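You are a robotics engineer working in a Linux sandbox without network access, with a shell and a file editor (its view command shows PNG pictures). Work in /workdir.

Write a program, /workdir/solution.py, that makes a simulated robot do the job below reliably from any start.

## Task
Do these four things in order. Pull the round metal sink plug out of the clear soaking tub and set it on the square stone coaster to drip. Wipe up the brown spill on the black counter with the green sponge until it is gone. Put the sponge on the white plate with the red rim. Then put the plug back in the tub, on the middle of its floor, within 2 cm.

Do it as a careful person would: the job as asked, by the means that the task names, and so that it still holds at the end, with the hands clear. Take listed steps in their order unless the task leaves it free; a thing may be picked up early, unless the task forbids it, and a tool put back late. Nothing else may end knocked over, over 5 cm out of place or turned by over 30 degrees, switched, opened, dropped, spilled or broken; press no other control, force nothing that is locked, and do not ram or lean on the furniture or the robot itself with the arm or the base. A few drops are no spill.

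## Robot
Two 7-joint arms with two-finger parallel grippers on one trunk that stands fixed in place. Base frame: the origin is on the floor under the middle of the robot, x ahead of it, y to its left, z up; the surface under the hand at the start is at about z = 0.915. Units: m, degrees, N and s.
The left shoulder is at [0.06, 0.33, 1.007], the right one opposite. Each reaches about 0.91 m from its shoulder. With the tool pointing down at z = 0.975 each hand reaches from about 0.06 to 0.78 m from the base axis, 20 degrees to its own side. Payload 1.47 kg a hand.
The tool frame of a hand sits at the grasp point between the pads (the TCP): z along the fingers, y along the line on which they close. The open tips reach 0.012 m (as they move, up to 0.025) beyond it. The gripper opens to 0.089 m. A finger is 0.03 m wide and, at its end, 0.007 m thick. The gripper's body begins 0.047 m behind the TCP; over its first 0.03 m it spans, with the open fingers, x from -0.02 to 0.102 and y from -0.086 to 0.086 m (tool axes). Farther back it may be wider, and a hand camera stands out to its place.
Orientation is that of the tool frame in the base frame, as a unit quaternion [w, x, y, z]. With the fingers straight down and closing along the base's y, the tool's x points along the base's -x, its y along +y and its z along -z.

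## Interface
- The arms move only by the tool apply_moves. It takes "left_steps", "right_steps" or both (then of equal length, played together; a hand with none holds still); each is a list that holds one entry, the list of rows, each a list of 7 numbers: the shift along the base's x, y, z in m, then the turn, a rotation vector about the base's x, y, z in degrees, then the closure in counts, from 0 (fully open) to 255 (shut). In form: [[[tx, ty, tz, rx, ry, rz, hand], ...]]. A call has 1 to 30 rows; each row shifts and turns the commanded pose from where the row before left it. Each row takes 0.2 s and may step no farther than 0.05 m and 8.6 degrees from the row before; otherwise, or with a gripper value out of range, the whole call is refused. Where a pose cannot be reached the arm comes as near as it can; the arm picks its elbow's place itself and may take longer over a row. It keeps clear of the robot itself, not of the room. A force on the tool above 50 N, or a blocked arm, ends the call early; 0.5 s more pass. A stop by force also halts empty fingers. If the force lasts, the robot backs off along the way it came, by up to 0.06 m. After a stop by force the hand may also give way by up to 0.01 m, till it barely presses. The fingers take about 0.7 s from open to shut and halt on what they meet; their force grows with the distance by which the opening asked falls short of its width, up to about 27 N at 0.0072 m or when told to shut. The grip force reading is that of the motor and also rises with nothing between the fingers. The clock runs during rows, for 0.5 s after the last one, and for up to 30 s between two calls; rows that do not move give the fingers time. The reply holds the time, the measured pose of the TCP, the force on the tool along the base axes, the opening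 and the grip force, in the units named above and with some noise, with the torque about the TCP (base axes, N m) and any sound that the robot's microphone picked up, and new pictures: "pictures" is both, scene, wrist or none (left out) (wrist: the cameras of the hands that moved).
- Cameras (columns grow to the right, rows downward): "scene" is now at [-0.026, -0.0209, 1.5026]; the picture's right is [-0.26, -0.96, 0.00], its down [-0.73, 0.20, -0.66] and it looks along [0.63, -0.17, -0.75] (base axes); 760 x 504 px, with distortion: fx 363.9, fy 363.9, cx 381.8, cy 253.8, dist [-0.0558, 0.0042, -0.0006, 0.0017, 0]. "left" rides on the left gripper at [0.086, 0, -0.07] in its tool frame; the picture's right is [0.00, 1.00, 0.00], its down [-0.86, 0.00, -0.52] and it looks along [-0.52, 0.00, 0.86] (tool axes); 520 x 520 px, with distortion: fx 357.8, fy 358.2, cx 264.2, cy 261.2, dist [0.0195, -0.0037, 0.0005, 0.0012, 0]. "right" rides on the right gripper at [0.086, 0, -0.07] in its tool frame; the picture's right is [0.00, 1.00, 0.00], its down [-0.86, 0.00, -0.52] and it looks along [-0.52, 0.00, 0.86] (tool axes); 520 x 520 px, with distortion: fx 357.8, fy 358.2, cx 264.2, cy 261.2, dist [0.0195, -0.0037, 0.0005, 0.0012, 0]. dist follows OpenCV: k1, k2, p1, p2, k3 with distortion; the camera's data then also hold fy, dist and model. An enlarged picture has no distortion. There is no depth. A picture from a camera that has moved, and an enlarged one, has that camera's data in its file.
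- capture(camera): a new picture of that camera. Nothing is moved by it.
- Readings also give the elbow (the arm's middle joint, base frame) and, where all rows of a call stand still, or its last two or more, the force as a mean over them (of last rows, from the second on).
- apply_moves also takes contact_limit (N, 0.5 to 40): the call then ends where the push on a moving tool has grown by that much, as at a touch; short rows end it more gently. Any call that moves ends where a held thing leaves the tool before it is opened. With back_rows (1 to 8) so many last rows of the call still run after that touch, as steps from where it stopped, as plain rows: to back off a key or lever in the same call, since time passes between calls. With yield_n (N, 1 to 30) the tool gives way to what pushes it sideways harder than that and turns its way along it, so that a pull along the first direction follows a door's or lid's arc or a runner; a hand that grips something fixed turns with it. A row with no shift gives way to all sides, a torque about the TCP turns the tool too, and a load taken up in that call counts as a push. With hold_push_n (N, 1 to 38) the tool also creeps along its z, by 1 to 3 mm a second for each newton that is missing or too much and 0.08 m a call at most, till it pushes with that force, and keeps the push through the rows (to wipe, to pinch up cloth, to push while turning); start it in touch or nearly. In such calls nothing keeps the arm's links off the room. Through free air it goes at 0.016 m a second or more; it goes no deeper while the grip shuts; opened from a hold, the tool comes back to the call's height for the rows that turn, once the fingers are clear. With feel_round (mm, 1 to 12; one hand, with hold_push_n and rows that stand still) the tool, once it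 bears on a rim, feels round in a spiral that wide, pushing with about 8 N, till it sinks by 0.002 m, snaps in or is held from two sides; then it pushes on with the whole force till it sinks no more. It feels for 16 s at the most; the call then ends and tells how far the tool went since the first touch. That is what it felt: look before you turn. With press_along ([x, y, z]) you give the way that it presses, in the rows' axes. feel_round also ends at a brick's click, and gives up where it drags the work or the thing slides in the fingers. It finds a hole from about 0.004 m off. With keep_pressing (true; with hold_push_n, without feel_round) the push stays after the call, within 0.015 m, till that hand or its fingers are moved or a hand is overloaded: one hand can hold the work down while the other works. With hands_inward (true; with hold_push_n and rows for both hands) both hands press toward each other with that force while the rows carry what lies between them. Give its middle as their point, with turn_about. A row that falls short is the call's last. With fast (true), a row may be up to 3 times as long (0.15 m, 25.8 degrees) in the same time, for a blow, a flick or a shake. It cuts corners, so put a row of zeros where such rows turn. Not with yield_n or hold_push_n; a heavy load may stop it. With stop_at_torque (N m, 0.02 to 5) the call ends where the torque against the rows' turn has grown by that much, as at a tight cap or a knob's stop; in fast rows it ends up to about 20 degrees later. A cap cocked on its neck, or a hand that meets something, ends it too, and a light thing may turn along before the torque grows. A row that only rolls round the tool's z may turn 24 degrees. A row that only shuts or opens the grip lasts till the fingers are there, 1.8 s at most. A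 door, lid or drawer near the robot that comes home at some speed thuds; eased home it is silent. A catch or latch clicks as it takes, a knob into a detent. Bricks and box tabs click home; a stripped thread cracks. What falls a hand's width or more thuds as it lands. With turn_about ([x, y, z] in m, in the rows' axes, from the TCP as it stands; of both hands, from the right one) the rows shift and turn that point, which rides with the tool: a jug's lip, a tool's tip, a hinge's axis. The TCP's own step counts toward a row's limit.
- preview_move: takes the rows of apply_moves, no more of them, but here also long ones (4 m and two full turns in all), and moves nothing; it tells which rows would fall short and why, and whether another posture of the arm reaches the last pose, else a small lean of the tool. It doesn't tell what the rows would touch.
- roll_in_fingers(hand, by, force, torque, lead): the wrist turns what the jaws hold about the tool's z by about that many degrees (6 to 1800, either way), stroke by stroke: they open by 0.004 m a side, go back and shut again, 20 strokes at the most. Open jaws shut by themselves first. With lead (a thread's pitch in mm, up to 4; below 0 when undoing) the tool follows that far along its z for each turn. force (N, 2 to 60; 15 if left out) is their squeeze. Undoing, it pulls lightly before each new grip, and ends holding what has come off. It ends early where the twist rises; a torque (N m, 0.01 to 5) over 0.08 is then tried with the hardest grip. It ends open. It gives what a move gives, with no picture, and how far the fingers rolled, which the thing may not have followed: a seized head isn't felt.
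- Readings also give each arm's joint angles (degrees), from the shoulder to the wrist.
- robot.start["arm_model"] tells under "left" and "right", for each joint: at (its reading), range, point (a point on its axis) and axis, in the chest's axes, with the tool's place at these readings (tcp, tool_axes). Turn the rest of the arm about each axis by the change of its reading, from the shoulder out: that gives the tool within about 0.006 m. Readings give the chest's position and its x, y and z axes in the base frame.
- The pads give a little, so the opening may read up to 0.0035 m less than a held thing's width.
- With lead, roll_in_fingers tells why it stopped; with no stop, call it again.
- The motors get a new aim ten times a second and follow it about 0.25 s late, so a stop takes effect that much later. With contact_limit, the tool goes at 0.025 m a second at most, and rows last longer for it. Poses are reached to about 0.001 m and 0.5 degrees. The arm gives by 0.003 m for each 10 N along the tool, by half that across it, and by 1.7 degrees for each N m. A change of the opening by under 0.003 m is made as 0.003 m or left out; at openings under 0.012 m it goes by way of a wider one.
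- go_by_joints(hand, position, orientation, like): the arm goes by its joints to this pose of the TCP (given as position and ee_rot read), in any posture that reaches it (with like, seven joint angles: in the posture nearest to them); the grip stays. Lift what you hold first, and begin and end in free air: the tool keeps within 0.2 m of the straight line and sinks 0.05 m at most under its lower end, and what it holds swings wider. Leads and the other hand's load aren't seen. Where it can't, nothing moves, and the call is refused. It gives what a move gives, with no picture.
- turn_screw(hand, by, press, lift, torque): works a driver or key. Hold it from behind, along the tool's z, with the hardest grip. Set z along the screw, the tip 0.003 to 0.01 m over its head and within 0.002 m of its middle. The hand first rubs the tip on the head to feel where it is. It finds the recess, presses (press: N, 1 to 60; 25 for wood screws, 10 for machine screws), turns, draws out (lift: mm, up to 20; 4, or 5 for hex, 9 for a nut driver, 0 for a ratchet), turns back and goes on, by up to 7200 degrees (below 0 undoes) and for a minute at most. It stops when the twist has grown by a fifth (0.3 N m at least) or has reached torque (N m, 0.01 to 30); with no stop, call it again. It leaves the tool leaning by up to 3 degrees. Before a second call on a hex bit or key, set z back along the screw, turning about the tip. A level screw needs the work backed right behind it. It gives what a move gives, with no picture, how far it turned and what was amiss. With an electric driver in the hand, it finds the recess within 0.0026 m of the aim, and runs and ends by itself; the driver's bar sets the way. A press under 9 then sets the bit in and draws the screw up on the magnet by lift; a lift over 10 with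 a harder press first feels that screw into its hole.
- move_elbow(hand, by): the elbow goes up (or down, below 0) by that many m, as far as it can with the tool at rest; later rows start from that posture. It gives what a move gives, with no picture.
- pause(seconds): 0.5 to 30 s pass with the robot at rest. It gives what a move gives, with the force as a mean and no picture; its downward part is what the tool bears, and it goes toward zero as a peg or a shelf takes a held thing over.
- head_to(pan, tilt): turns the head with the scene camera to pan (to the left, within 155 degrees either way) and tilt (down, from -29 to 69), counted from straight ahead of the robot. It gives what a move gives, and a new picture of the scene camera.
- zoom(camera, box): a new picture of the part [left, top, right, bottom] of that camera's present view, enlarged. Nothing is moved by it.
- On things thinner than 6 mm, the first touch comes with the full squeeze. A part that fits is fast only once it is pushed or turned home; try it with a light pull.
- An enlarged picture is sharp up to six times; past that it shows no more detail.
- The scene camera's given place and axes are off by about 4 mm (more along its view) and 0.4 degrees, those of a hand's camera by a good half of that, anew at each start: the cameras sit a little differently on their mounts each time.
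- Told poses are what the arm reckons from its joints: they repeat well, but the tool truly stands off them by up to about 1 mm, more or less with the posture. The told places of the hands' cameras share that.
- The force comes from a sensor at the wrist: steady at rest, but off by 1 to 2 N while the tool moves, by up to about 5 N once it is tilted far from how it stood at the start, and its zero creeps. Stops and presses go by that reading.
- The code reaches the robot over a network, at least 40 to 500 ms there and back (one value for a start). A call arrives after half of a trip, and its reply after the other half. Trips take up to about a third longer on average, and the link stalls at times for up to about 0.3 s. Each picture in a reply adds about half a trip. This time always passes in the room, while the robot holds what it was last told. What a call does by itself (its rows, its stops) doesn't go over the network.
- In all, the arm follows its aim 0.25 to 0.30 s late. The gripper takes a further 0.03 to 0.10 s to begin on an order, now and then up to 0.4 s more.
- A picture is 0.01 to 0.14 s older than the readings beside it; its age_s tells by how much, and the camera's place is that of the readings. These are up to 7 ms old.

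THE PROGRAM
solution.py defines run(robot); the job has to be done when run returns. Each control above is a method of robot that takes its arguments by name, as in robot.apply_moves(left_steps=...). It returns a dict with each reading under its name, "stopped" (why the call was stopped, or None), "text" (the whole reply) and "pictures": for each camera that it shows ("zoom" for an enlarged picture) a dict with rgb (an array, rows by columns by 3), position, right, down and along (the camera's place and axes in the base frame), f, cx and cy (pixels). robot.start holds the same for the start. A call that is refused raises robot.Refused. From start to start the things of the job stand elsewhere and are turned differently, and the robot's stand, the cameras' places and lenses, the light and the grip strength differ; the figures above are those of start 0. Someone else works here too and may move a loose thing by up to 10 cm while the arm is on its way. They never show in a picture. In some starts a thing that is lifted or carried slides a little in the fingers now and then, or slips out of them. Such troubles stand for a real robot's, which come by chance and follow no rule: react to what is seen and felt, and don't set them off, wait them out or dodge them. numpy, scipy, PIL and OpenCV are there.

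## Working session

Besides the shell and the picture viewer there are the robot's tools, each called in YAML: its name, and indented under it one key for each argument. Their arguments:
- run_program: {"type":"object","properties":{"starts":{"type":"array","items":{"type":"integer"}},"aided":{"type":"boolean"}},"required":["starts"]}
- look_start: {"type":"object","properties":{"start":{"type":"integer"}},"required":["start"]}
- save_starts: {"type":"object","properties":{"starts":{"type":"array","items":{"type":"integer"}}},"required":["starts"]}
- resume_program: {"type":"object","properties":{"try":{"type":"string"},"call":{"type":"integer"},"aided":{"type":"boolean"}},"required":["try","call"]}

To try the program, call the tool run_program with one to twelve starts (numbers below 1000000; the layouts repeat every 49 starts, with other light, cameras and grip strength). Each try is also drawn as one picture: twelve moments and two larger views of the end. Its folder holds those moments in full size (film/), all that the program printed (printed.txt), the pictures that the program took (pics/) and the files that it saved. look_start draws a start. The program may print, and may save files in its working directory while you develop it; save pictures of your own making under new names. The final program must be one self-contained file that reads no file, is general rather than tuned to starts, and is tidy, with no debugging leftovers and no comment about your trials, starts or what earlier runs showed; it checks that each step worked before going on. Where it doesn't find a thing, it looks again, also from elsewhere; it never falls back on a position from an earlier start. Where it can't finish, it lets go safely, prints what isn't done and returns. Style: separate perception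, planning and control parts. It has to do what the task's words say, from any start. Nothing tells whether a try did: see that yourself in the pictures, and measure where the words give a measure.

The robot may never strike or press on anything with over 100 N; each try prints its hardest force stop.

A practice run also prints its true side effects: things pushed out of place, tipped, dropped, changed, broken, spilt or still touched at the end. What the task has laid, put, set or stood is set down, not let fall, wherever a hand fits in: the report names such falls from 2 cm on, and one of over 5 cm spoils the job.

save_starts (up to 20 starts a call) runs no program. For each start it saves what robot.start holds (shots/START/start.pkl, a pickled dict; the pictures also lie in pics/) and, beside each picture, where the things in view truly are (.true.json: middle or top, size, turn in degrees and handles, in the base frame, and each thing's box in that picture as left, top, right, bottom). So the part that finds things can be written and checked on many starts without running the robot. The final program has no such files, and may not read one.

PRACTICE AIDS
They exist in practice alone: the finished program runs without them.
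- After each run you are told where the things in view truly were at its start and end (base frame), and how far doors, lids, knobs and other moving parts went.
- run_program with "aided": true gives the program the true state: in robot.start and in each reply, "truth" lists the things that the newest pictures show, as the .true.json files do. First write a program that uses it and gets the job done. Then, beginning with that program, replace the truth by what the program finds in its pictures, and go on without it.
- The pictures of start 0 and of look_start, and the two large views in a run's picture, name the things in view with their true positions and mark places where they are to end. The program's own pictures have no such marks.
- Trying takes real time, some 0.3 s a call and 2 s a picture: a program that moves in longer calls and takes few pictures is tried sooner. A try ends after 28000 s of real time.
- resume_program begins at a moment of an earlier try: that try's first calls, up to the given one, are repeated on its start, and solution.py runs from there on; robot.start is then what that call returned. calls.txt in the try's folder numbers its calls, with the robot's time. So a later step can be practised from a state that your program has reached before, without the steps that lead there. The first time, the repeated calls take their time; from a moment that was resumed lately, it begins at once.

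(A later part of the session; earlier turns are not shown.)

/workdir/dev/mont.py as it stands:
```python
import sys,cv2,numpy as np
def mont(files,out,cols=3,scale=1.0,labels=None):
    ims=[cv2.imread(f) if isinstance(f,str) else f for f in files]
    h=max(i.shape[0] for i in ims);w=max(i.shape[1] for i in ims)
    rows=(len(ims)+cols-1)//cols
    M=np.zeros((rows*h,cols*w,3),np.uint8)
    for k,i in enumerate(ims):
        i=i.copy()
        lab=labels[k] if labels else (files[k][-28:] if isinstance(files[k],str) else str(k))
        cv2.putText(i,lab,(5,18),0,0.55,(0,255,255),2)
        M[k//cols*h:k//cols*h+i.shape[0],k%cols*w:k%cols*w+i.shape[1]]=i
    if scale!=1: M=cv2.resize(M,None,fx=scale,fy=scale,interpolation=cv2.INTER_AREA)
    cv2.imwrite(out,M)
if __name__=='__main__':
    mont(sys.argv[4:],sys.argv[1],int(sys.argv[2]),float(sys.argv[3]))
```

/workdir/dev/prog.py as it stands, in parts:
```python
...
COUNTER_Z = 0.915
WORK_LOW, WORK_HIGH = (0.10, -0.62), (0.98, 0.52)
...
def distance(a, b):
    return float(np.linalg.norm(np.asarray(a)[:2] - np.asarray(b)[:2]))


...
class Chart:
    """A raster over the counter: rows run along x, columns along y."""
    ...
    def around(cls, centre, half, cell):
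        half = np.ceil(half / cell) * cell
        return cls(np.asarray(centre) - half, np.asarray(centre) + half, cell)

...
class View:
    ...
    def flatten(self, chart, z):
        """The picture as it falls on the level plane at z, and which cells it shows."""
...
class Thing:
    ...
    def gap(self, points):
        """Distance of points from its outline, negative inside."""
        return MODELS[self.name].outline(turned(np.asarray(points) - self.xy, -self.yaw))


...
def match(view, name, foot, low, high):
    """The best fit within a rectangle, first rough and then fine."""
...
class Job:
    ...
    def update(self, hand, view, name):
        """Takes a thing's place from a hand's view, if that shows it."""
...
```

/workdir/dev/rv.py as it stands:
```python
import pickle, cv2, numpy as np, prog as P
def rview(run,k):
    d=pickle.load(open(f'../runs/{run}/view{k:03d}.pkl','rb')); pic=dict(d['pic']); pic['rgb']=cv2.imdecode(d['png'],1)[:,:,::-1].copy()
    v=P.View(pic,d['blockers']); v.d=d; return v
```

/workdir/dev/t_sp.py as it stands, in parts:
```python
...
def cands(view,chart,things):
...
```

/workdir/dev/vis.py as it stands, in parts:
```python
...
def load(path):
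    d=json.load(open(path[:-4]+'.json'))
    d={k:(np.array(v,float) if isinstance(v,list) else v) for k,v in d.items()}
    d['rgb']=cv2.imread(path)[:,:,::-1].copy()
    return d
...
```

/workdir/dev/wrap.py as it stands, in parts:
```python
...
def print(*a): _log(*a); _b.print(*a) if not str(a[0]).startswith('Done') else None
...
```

View /workdir/dev/m1.png

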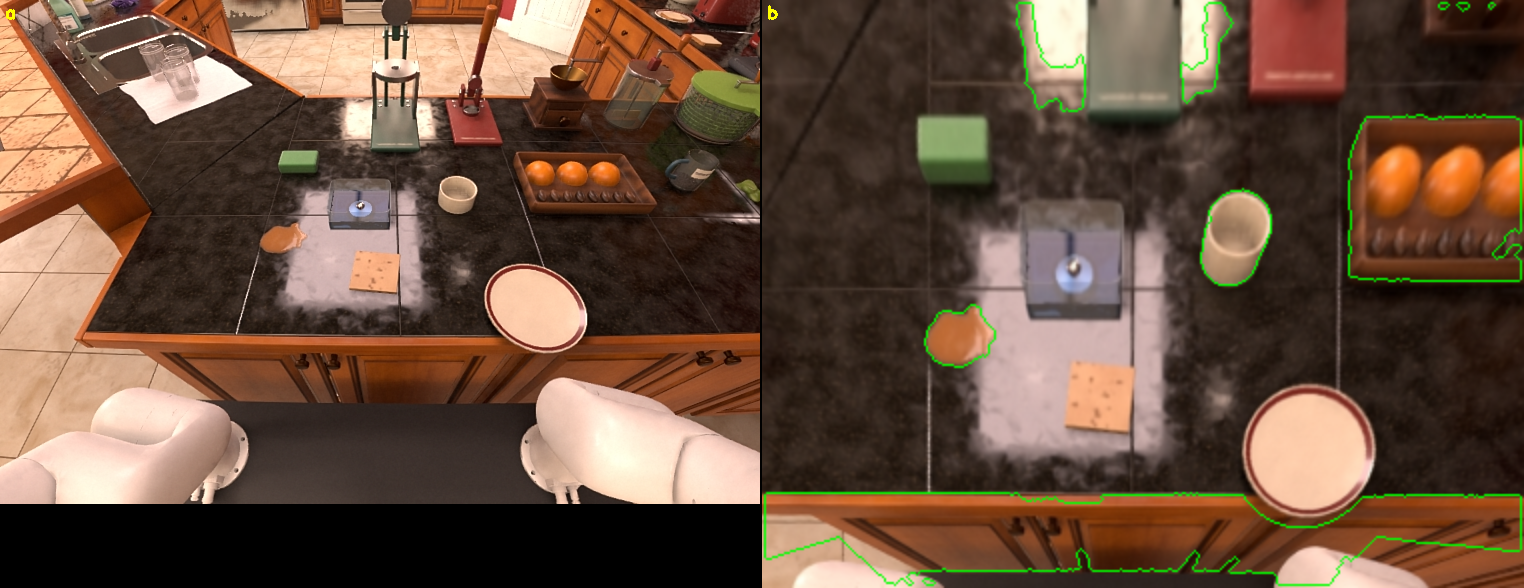

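```bash
cd /workdir/dev; ls ../shots | sort -n | tr '\n' ' '; ls ../shots/0 ../shots/0/pics; cat > t_sp2.py <<'E'
import os; os.environ['OMP_NUM_THREADS']='1'; os.environ['OPENBLAS_NUM_THREADS']='1'
from t_sp import *
import glob,pickle,multiprocessing as mp
cv2.setNumThreads(1)
def job(run):
    v=rview(run,1)
    things=[match(v,n,COUNTER_Z,WORK_LOW,WORK_HIGH) for n in ('plate','coaster','sponge','tub')]
    return run,things
if __name__=='__main__':
    old=pickle.load(open('ov_things.pkl','rb')) if os.path.exists('ov_things.pkl') else {}
    runs=[os.path.basename(os.path.dirname(f)) for f in sorted(glob.glob('../runs/*/view001.pkl'))]
    with mp.Pool(2) as p: old.update(p.map(job,[r for r in runs if r not in old]))
    pickle.dump(old,open('ov_things.pkl','wb'))
    for run,things in old.items():
        v=rview(run,1); ch=Chart(WORK_LOW,WORK_HIGH,0.003)
        out,rgb,op=cands(v,ch,things)
        pl=things[0]; W=np.median(v.flatten(ch,0.921)[0][pl.gap(ch.xy)<-0.04],0)
        sp=v.d['truth']['green sponge']['centre']; tr=np.array([sp[0]-0.26,sp[1]])
        s=run[4:].ljust(9)+str(W.astype(int))
        for o in sorted(out,key=lambda o:(distance(o[1],tr)>0.04,-o[0]))[:3]:
            c=o[4]/W; s+='  |%s %.2f sat %.2f hue %.2f R %.2f'%('T' if distance(o[1],tr)<0.04 else 'f%s'%o[1].round(2),o[0],1-c[2]/c[0],(c[1]-c[2])/(c[0]-c[2]),c[0])
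        print(s)
E
time python t_sp2.py
```

```text
0 1 2 3 4 5 6 7 8 9 10 11 12 13 14 15 16 17 18 19 20 21 22 23 24 25 26 27 28 29 ../shots/0:
pics
start.pkl

../shots/0/pics:
000_left.json
000_left.png
000_left.true.json
000_right.json
000_right.png
000_right.true.json
000_scene.json
000_scene.png
000_scene.true.json
start4   [225 220 200]  |T 1.00 sat 0.52 hue 0.46 R 0.80  |f[ 0.55 -0.22] 0.00 sat 0.09 hue 0.70 R 0.72
start22  [254 236 205]  |T 0.77 sat 0.53 hue 0.43 R 0.72  |f[ 0.66 -0.23] 0.53 sat 0.13 hue 0.55 R 0.67
start23  [232 231 218]  |T 1.00 sat 0.52 hue 0.45 R 0.72  |f[ 0.81 -0.22] 0.00 sat 0.11 hue 0.55 R 0.66  |f[ 0.91 -0.14] 0.00 sat -0.00 hue -0.84 R 0.91
start24  [205 190 166]  |T 1.00 sat 0.50 hue 0.44 R 0.71  |f[ 0.58 -0.26] 0.23 sat 0.06 hue 0.75 R 0.70  |f[ 0.95 -0.57] 0.00 sat 0.76 hue 0.40 R 0.24
start27  [219 207 190]  |T 1.00 sat 0.52 hue 0.45 R 0.70  |f[ 0.58 -0.19] 0.16 sat 0.07 hue 0.77 R 0.66  |f[0.9  0.09] 0.01 sat -0.07 hue 0.56 R 1.08
start8   [249 232 202]  |T 0.96 sat 0.58 hue 0.47 R 0.69  |f[ 0.74 -0.17] 0.29 sat 0.13 hue 0.57 R 0.64  |f[ 0.96 -0.51] 0.00 sat 0.75 hue 0.39 R 0.22
start9   [220 208 187]  |T 1.00 sat 0.12 hue 0.14 R 0.89  |f[ 0.16 -0.5 ] 0.72 sat 0.73 hue 0.43 R 0.52  |f[ 0.5  -0.27] 0.04 sat 0.07 hue 0.85 R 0.69
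start0   [253 234 214]  |T 0.98 sat 0.56 hue 0.45 R 0.68  |f[ 0.72 -0.16] 0.31 sat 0.11 hue 0.64 R 0.64  |f[0.88 0.13] 0.12 sat -0.02 hue 1.15 R 0.89
start1   [238 227 204]  |T 1.00 sat 0.54 hue 0.45 R 0.67  |f[ 0.73 -0.22] 0.06 sat 0.11 hue 0.70 R 0.64  |f[0.91 0.1 ] 0.00 sat -0.03 hue 0.50 R 0.99
start10  [254 254 251]  |T 0.80 sat 0.60 hue 0.48 R 0.81  |f[ 0.71 -0.17] 0.02 sat 0.22 hue 0.68 R 0.71  |f[ 0.88 -0.19] 0.00 sat 0.43 hue 0.09 R 0.79
start14  [220 204 178]  |T 1.00 sat 0.52 hue 0.43 R 0.68  |f[ 0.63 -0.22] 0.17 sat 0.09 hue 0.76 R 0.63
start17  [228 213 189]  |T 0.99 sat 0.52 hue 0.45 R 0.77  |f[ 0.62 -0.18] 0.27 sat 0.09 hue 0.67 R 0.72
start18  [226 215 186]  |T 1.00 sat 0.53 hue 0.44 R 0.66  |f[ 0.71 -0.22] 0.09 sat 0.10 hue 0.63 R 0.65
start2   [249 238 220]  |T 1.00 sat 0.51 hue 0.44 R 0.69  |f[ 0.72 -0.22] 0.12 sat 0.10 hue 0.73 R 0.69
start20  [221 210 194]  |T 0.89 sat 0.18 hue 0.32 R 0.78  |f[ 0.65 -0.27] 0.19 sat 0.09 hue 0.75 R 0.65
start25  [230 219 195]  |T 1.00 sat 0.18 hue 0.36 R 0.85  |f[ 0.58 -0.32] 0.09 sat 0.07 hue 0.70 R 0.69  |f[0.89 0.06] 0.00 sat -0.05 hue 0.63 R 1.05
start26  [192 182 160]  |T 1.00 sat 0.52 hue 0.44 R 0.73  |f[ 0.63 -0.22] 0.00 sat 0.09 hue 0.79 R 0.72
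start3   [193 186 162]  |T 1.00 sat 0.54 hue 0.44 R 0.70  |f[ 0.74 -0.22] 0.03 sat 0.08 hue 0.67 R 0.69
start5   [220 200 155]  |T 0.81 sat 0.52 hue 0.45 R 0.73  |f[ 0.62 -0.29] 0.02 sat 0.08 hue 0.78 R 0.69  |f[ 0.97 -0.52] 0.00 sat 0.74 hue 0.43 R 0.22
start11  [241 219 187]  |T 0.99 sat 0.14 hue 0.41 R 0.81  |f[ 0.47 -0.28] 0.35 sat 0.07 hue 0.78 R 0.70  |f[ 0.94 -0.6 ] 0.00 sat 0.73 hue 0.41 R 0.23
start12  [219 204 174]  |T 1.00 sat 0.53 hue 0.45 R 0.71  |f[ 0.59 -0.22] 0.14 sat 0.09 hue 0.74 R 0.68
start13  [218 190 157]  |T 0.81 sat 0.12 hue 0.29 R 0.88  |f[ 0.58 -0.28] 0.78 sat 0.09 hue 0.65 R 0.68
start15  [254 246 212]  |T 0.87 sat 0.58 hue 0.43 R 0.69  |f[ 0.61 -0.17] 0.37 sat 0.14 hue 0.44 R 0.67
start16  [254 253 240]  |T 0.99 sat 0.57 hue 0.43 R 0.73  |f[ 0.74 -0.22] 0.20 sat 0.16 hue 0.53 R 0.68  |f[0.88 0.1 ] 0.05 sat 0.04 hue -0.14 R 0.73
start19  [254 252 226]  |T 0.98 sat 0.55 hue 0.42 R 0.74  |f[ 0.73 -0.22] 0.04 sat 0.15 hue 0.44 R 0.67  |f[ 0.94 -0.55] 0.00 sat 0.71 hue 0.37 R 0.24
start20  [221 210 194]  |T 0.86 sat 0.18 hue 0.32 R 0.78  |f[ 0.65 -0.27] 0.19 sat 0.09 hue 0.74 R 0.65
start21  [241 231 192]  |T 0.77 sat 0.59 hue 0.47 R 0.71  |f[ 0.96 -0.43] 0.07 sat 0.36 hue 0.25 R 0.34  |f[ 0.69 -0.17] 0.05 sat 0.15 hue 0.60 R 0.65
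start28  [233 213 187]  |T 1.00 sat 0.56 hue 0.46 R 0.68  |f[ 0.48 -0.17] 0.50 sat 0.09 hue 0.69 R 0.65  |f[ 0.89 -0.1 ] 0.07 sat -0.08 hue 0.71 R 0.95
start29  [243 220 182]  |T 0.92 sat 0.56 hue 0.46 R 0.66  |f[ 0.59 -0.16] 0.50 sat 0.13 hue 0.68 R 0.64
start6   [222 202 168]  |T 0.86 sat 0.19 hue 0.38 R 0.83  |f[ 0.63 -0.26] 0.48 sat 0.11 hue 0.60 R 0.68  |f[ 0.94 -0.53] 0.00 sat 0.47 hue 0.29 R 0.32
start7   [224 204 173]  |T 1.00 sat 0.54 hue 0.45 R 0.69  |f[ 0.49 -0.22] 0.34 sat 0.09 hue 0.74 R 0.65  |f[ 0.95 -0.57] 0.00 sat 0.75 hue 0.41 R 0.22
start49  [223 203 175]  |T 1.00 sat 0.57 hue 0.46 R 0.67  |f[ 0.72 -0.17] 0.39 sat 0.09 hue 0.66 R 0.63  |f[ 0.95 -0.53] 0.00 sat 0.73 hue 0.40 R 0.22
start50  [254 242 224]  |T 1.00 sat 0.52 hue 0.43 R 0.70  |f[ 0.71 -0.22] 0.21 sat 0.10 hue 0.62 R 0.67  |f[0.87 0.1 ] 0.11 sat 0.01 hue -0.36 R 0.71
start52  [254 247 233]  |T 1.00 sat 0.52 hue 0.44 R 0.72  |f[ 0.72 -0.23] 0.16 sat 0.09 hue 0.59 R 0.67  |f[0.87 0.09] 0.02 sat 0.03 hue 0.44 R 0.70
start53  [218 211 192]  |T 1.00 sat 0.51 hue 0.45 R 0.75  |f[ 0.55 -0.22] 0.00 sat 0.08 hue 0.83 R 0.72
start58  [222 193 159]  |T 0.90 sat 0.17 hue 0.46 R 0.81  |f[ 0.52 -0.27] 0.71 sat 0.07 hue 0.80 R 0.74  |f[ 0.95 -0.58] 0.00 sat 0.75 hue 0.42 R 0.24
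start63  [236 219 185]  |T 0.92 sat 0.53 hue 0.44 R 0.72  |f[ 0.61 -0.22] 0.31 sat 0.11 hue 0.62 R 0.68
start64  [228 215 185]  |T 0.98 sat 0.58 hue 0.46 R 0.69  |f[ 0.6  -0.16] 0.32 sat 0.14 hue 0.59 R 0.71
start69  [242 219 176]  |T 0.79 sat 0.19 hue 0.41 R 0.77  |f[ 0.64 -0.27] 0.41 sat 0.10 hue 0.60 R 0.67
start71  [249 241 219]  |T 0.98 sat 0.54 hue 0.44 R 0.71  |f[ 0.66 -0.21] 0.12 sat 0.14 hue 0.64 R 0.66
start73  [251 232 198]  |T 0.87 sat 0.52 hue 0.45 R 0.72  |f[ 0.57 -0.25] 0.35 sat 0.09 hue 0.63 R 0.72  |f[ 0.94 -0.54] 0.00 sat 0.69 hue 0.40 R 0.26
start76  [235 219 183]  |T 0.92 sat 0.54 hue 0.45 R 0.73  |f[ 0.57 -0.18] 0.27 sat 0.12 hue 0.63 R 0.69  |f[ 0.94 -0.54] 0.00 sat 0.73 hue 0.40 R 0.25
start78  [223 218 202]  |T 1.00 sat 0.56 hue 0.47 R 0.69  |f[ 0.59 -0.17] 0.00 sat 0.11 hue 0.73 R 0.67
start100 [253 237 207]  |T 0.97 sat 0.52 hue 0.44 R 0.65  |f[ 0.74 -0.22] 0.23 sat 0.10 hue 0.73 R 0.64  |f[0.88 0.08] 0.03 sat -0.05 hue 0.71 R 0.84
start103 [223 198 163]  |T 0.84 sat 0.52 hue 0.45 R 0.76  |f[ 0.62 -0.29] 0.61 sat 0.09 hue 0.66 R 0.67
start106 [254 240 209]  |T 0.89 sat 0.58 hue 0.45 R 0.70  |f[ 0.73 -0.16] 0.25 sat 0.15 hue 0.55 R 0.63  |f[ 0.94 -0.5 ] 0.00 sat 0.74 hue 0.39 R 0.22
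start109 [224 209 182]  |T 1.00 sat 0.14 hue 0.26 R 0.84  |f[ 0.47 -0.28] 0.19 sat 0.09 hue 0.73 R 0.71  |f[ 0.94 -0.6 ] 0.00 sat 0.73 hue 0.39 R 0.25
start112 [195 180 154]  |T 1.00 sat 0.53 hue 0.44 R 0.69  |f[ 0.61 -0.22] 0.29 sat 0.09 hue 0.72 R 0.67
start115 [254 204 171]  |T 0.42 sat 0.53 hue 0.44 R 0.75  |f[ 0.62 -0.19] 0.58 sat 0.08 hue 0.78 R 0.70  |f[0.88 0.09] 0.18 sat -0.07 hue 0.70 R 0.69
start118 [254 239 211]  |T 0.97 sat 0.26 hue 0.35 R 0.79  |f[ 0.65 -0.27] 0.28 sat 0.12 hue 0.57 R 0.68
start121 [225 211 192]  |T 1.00 sat 0.53 hue 0.45 R 0.72  |f[ 0.81 -0.21] 0.11 sat 0.09 hue 0.66 R 0.70  |f[ 0.91 -0.14] 0.00 sat -0.07 hue 0.64 R 0.88
start124 [225 211 194]  |T 1.00 sat 0.51 hue 0.44 R 0.72  |f[ 0.63 -0.22] 0.28 sat 0.07 hue 0.70 R 0.69
start73  [251 232 198]  |T 0.87 sat 0.52 hue 0.45 R 0.72  |f[ 0.57 -0.25] 0.35 sat 0.09 hue 0.63 R 0.72  |f[ 0.94 -0.54] 0.00 sat 0.69 hue 0.40 R 0.26
start76  [235 219 183]  |T 0.93 sat 0.54 hue 0.45 R 0.73  |f[ 0.57 -0.18] 0.26 sat 0.12 hue 0.62 R 0.69  |f[ 0.94 -0.54] 0.00 sat 0.72 hue 0.40 R 0.25
start98  [247 235 200]  |T 0.94 sat 0.59 hue 0.47 R 0.68  |f[ 0.71 -0.17] 0.07 sat 0.14 hue 0.60 R 0.67  |f[ 0.93 -0.49] 0.00 sat 0.72 hue 0.40 R 0.24
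real	3m46.582s
user	6m51.328s
sys	0m6.755s
```

```bash
cd /workdir/dev; cat > t_sp3.py <<'E'
from t_sp import *
import glob,pickle,os
T=pickle.load(open('ov_things.pkl','rb')); ims=[];labs=[]
for run,things in T.items():
    if run<'009': continue
    for f in sorted(glob.glob(f'../runs/{run}/view*.pkl'))[5:30]:
        d=pickle.load(open(f,'rb')); p=d['pic']
        if p['position'][2]<1.4 and p['along'][2]<-0.98 and abs(p['f']-358)<30 and 1.15<p['position'][2]<1.22:
            v=rview(run,int(f[-7:-4])); mid=v.position[:2]
            ch=Chart.around(mid,0.15,0.002); out,rgb,op=cands(v,ch,things)
            s=run[4:].ljust(9)+f[-7:-4]
            for o in sorted(out,key=lambda o:-o[0])[:2]:
                c=o[4]; s+='  |%s %.2f %s a %.4f sat %.2f hue %.2f R %.0f'%((o[1]-mid).round(2),o[0],o[3],o[2],1-c[2]/c[0],(c[1]-c[2])/(c[0]-c[2]),c[0])
            print(s); im=rgb.copy(); im[op&~ndimage.binary_erosion(op)]=(0,255,0); ims.append(im[::-1,::-1,::-1].astype(np.uint8).copy()); labs.append(run[9:]); break
mont(ims,'m1.png',10,1.0,labs)
E
python t_sp3.py
```

```text
start0   007  |[-0.01 -0.  ] 0.87 [0.87 1.   1.   1.   1.  ] a 0.0066 sat 0.63 hue 0.48 R 194
start1   007  |[-0.01 -0.  ] 0.83 [0.83 1.   1.   1.   1.  ] a 0.0069 sat 0.66 hue 0.51 R 189
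start10  007  |[-0.01  0.01] 0.26 [0.26 1.   1.   1.   1.  ] a 0.0074 sat 0.63 hue 0.50 R 211
start14  007  |[-0.02  0.  ] 0.99 [0.99 1.   1.   1.   1.  ] a 0.0066 sat 0.65 hue 0.47 R 163
start17  008  |[-0.01  0.  ] 0.07 [0.07 1.   1.   1.   1.  ] a 0.0070 sat 0.66 hue 0.48 R 245
start18  007  |[-0.01 -0.01] 0.23 [0.23 1.   1.   1.   1.  ] a 0.0077 sat 0.66 hue 0.47 R 210
start2   007  |[-0.01 -0.  ] 0.89 [0.89 1.   1.   1.   1.  ] a 0.0072 sat 0.61 hue 0.48 R 185
start20  007  |[-0.01 -0.02] 0.95 [0.95 1.   1.   1.   1.  ] a 0.0070 sat 0.62 hue 0.46 R 176
start25  007  |[-0.02  0.  ] 0.92 [0.92 1.   1.   1.   1.  ] a 0.0066 sat 0.61 hue 0.50 R 207
start26  007  |[-0.01  0.  ] 0.96 [0.96 1.   1.   1.   1.  ] a 0.0067 sat 0.66 hue 0.48 R 179
start3   007  |[-0.01  0.  ] 0.61 [0.61 1.   1.   1.   1.  ] a 0.0067 sat 0.65 hue 0.51 R 202
start5   007  |[-0.01  0.01] 0.09 [0.09 1.   1.   1.   1.  ] a 0.0069 sat 0.68 hue 0.49 R 242
start11  008  |[-0.01  0.01] 0.63 [0.63 1.   1.   1.   1.  ] a 0.0067 sat 0.67 hue 0.48 R 199
start12  008  |[-0.01 -0.  ] 0.89 [0.89 1.   1.   1.   1.  ] a 0.0069 sat 0.68 hue 0.46 R 179
start13  008  |[-0.01  0.01] 0.62 [0.62 1.   1.   1.   1.  ] a 0.0069 sat 0.70 hue 0.47 R 198
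start15  010  |[-0.02 -0.  ] 0.70 [0.7 1.  1.  1.  1. ] a 0.0069 sat 0.69 hue 0.46 R 193
start16  008  |[-0.01 -0.01] 0.80 [0.8 1.  1.  1.  1. ] a 0.0068 sat 0.65 hue 0.50 R 193
start19  010  |[-0.01  0.01] 0.20 [0.2 1.  1.  1.  1. ] a 0.0070 sat 0.65 hue 0.49 R 232
start20  008  |[-0.01 -0.  ] 0.99 [0.99 1.   1.   1.   1.  ] a 0.0069 sat 0.63 hue 0.46 R 158
start21  008  |[-0.02  0.  ] 0.57 [0.57 1.   1.   1.   1.  ] a 0.0069 sat 0.69 hue 0.48 R 199
start28  008  |[-0.02 -0.  ] 0.20 [0.2 1.  1.  1.  1. ] a 0.0067 sat 0.66 hue 0.47 R 224
start29  010  |[-0.01 -0.01] 0.85 [0.85 1.   1.   1.   1.  ] a 0.0067 sat 0.69 hue 0.47 R 183
start6   008  |[-0.01 -0.  ] 0.31 [0.31 1.   1.   1.   1.  ] a 0.0069 sat 0.71 hue 0.46 R 212
start7   008  |[-0.01  0.01] 0.94 [0.94 1.   1.   1.   1.  ] a 0.0066 sat 0.64 hue 0.51 R 185
start49  008  |[-0.01 -0.  ] 0.82 [0.82 1.   1.   1.   1.  ] a 0.0068 sat 0.67 hue 0.47 R 188
start50  008  |[-0.01  0.01] 0.98 [0.98 1.   1.   1.   1.  ] a 0.0067 sat 0.63 hue 0.48 R 173
start52  014  |[-0.    0.01] 0.85 [0.85 1.   1.   1.   1.  ] a 0.0068 sat 0.62 hue 0.48 R 209
start53  009  |[-0.    0.01] 0.52 [0.52 1.   1.   1.   1.  ] a 0.0068 sat 0.65 hue 0.48 R 209
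start58  009  |[-0.01 -0.  ] 0.69 [0.69 1.   1.   1.   1.  ] a 0.0067 sat 0.69 hue 0.48 R 193
start63  016  |[-0.01  0.01] 0.92 [0.92 1.   1.   1.   1.  ] a 0.0065 sat 0.68 hue 0.47 R 176
start64  010  |[-0.01 -0.  ] 0.68 [0.68 1.   1.   1.   1.  ] a 0.0068 sat 0.69 hue 0.47 R 194
start69  013  |[-0.01  0.  ] 0.97 [0.97 1.   1.   1.   1.  ] a 0.0072 sat 0.68 hue 0.46 R 145
start71  009  |[-0.01 -0.01] 0.12 [0.12 1.   1.   1.   1.  ] a 0.0070 sat 0.66 hue 0.48 R 235
start73  011  |[-0.01  0.  ] 0.50 [0.5 1.  1.  1.  1. ] a 0.0076 sat 0.67 hue 0.47 R 194
start76  010  |[-0.01  0.01] 0.53 [0.53 1.   1.   1.   1.  ] a 0.0074 sat 0.68 hue 0.49 R 200
start78  011  |[-0.01 -0.  ] 0.85 [0.85 1.   1.   1.   1.  ] a 0.0066 sat 0.62 hue 0.50 R 200
start100 008  |[-0.02 -0.  ] 0.57 [0.57 1.   1.   1.   1.  ] a 0.0071 sat 0.63 hue 0.47 R 194
start103 014  |[-0.01  0.01] 0.67 [0.67 1.   1.   1.   1.  ] a 0.0069 sat 0.70 hue 0.47 R 192
start106 017  |[-0.02 -0.01] 0.28 [0.28 1.   1.   1.   1.  ] a 0.0067 sat 0.66 hue 0.50 R 220
start109 011  |[-0.01  0.01] 0.10 [0.1 1.  1.  1.  1. ] a 0.0067 sat 0.66 hue 0.49 R 238
start112 009  |[-0.01  0.  ] 1.00 [1. 1. 1. 1. 1.] a 0.0066 sat 0.67 hue 0.48 R 146
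start115 012  |[-0.03  0.01] 0.13 [0.84 0.52 0.57 0.5  1.  ] a 0.0021 sat 0.23 hue 0.64 R 167
start118 008  |[-0.02 -0.01] 0.67 [0.67 1.   1.   1.   1.  ] a 0.0071 sat 0.64 hue 0.47 R 190
start121 009  |[-0.02 -0.  ] 0.15 [0.16 1.   0.93 1.   1.  ] a 0.0070 sat 0.60 hue 0.57 R 254
start124 009  |[-0.01  0.01] 0.91 [0.91 1.   1.   1.   1.  ] a 0.0066 sat 0.64 hue 0.47 R 188
start73  014  |[-0.01  0.  ] 0.54 [0.54 1.   1.   1.   1.  ] a 0.0072 sat 0.67 hue 0.47 R 193
start76  009  |[-0.01  0.01] 0.33 [0.33 1.   1.   1.   1.  ] a 0.0074 sat 0.68 hue 0.49 R 211
start98  011  |[-0.  0.] 0.52 [0.52 1.   1.   1.   1.  ] a 0.0068 sat 0.69 hue 0.49 R 203
```

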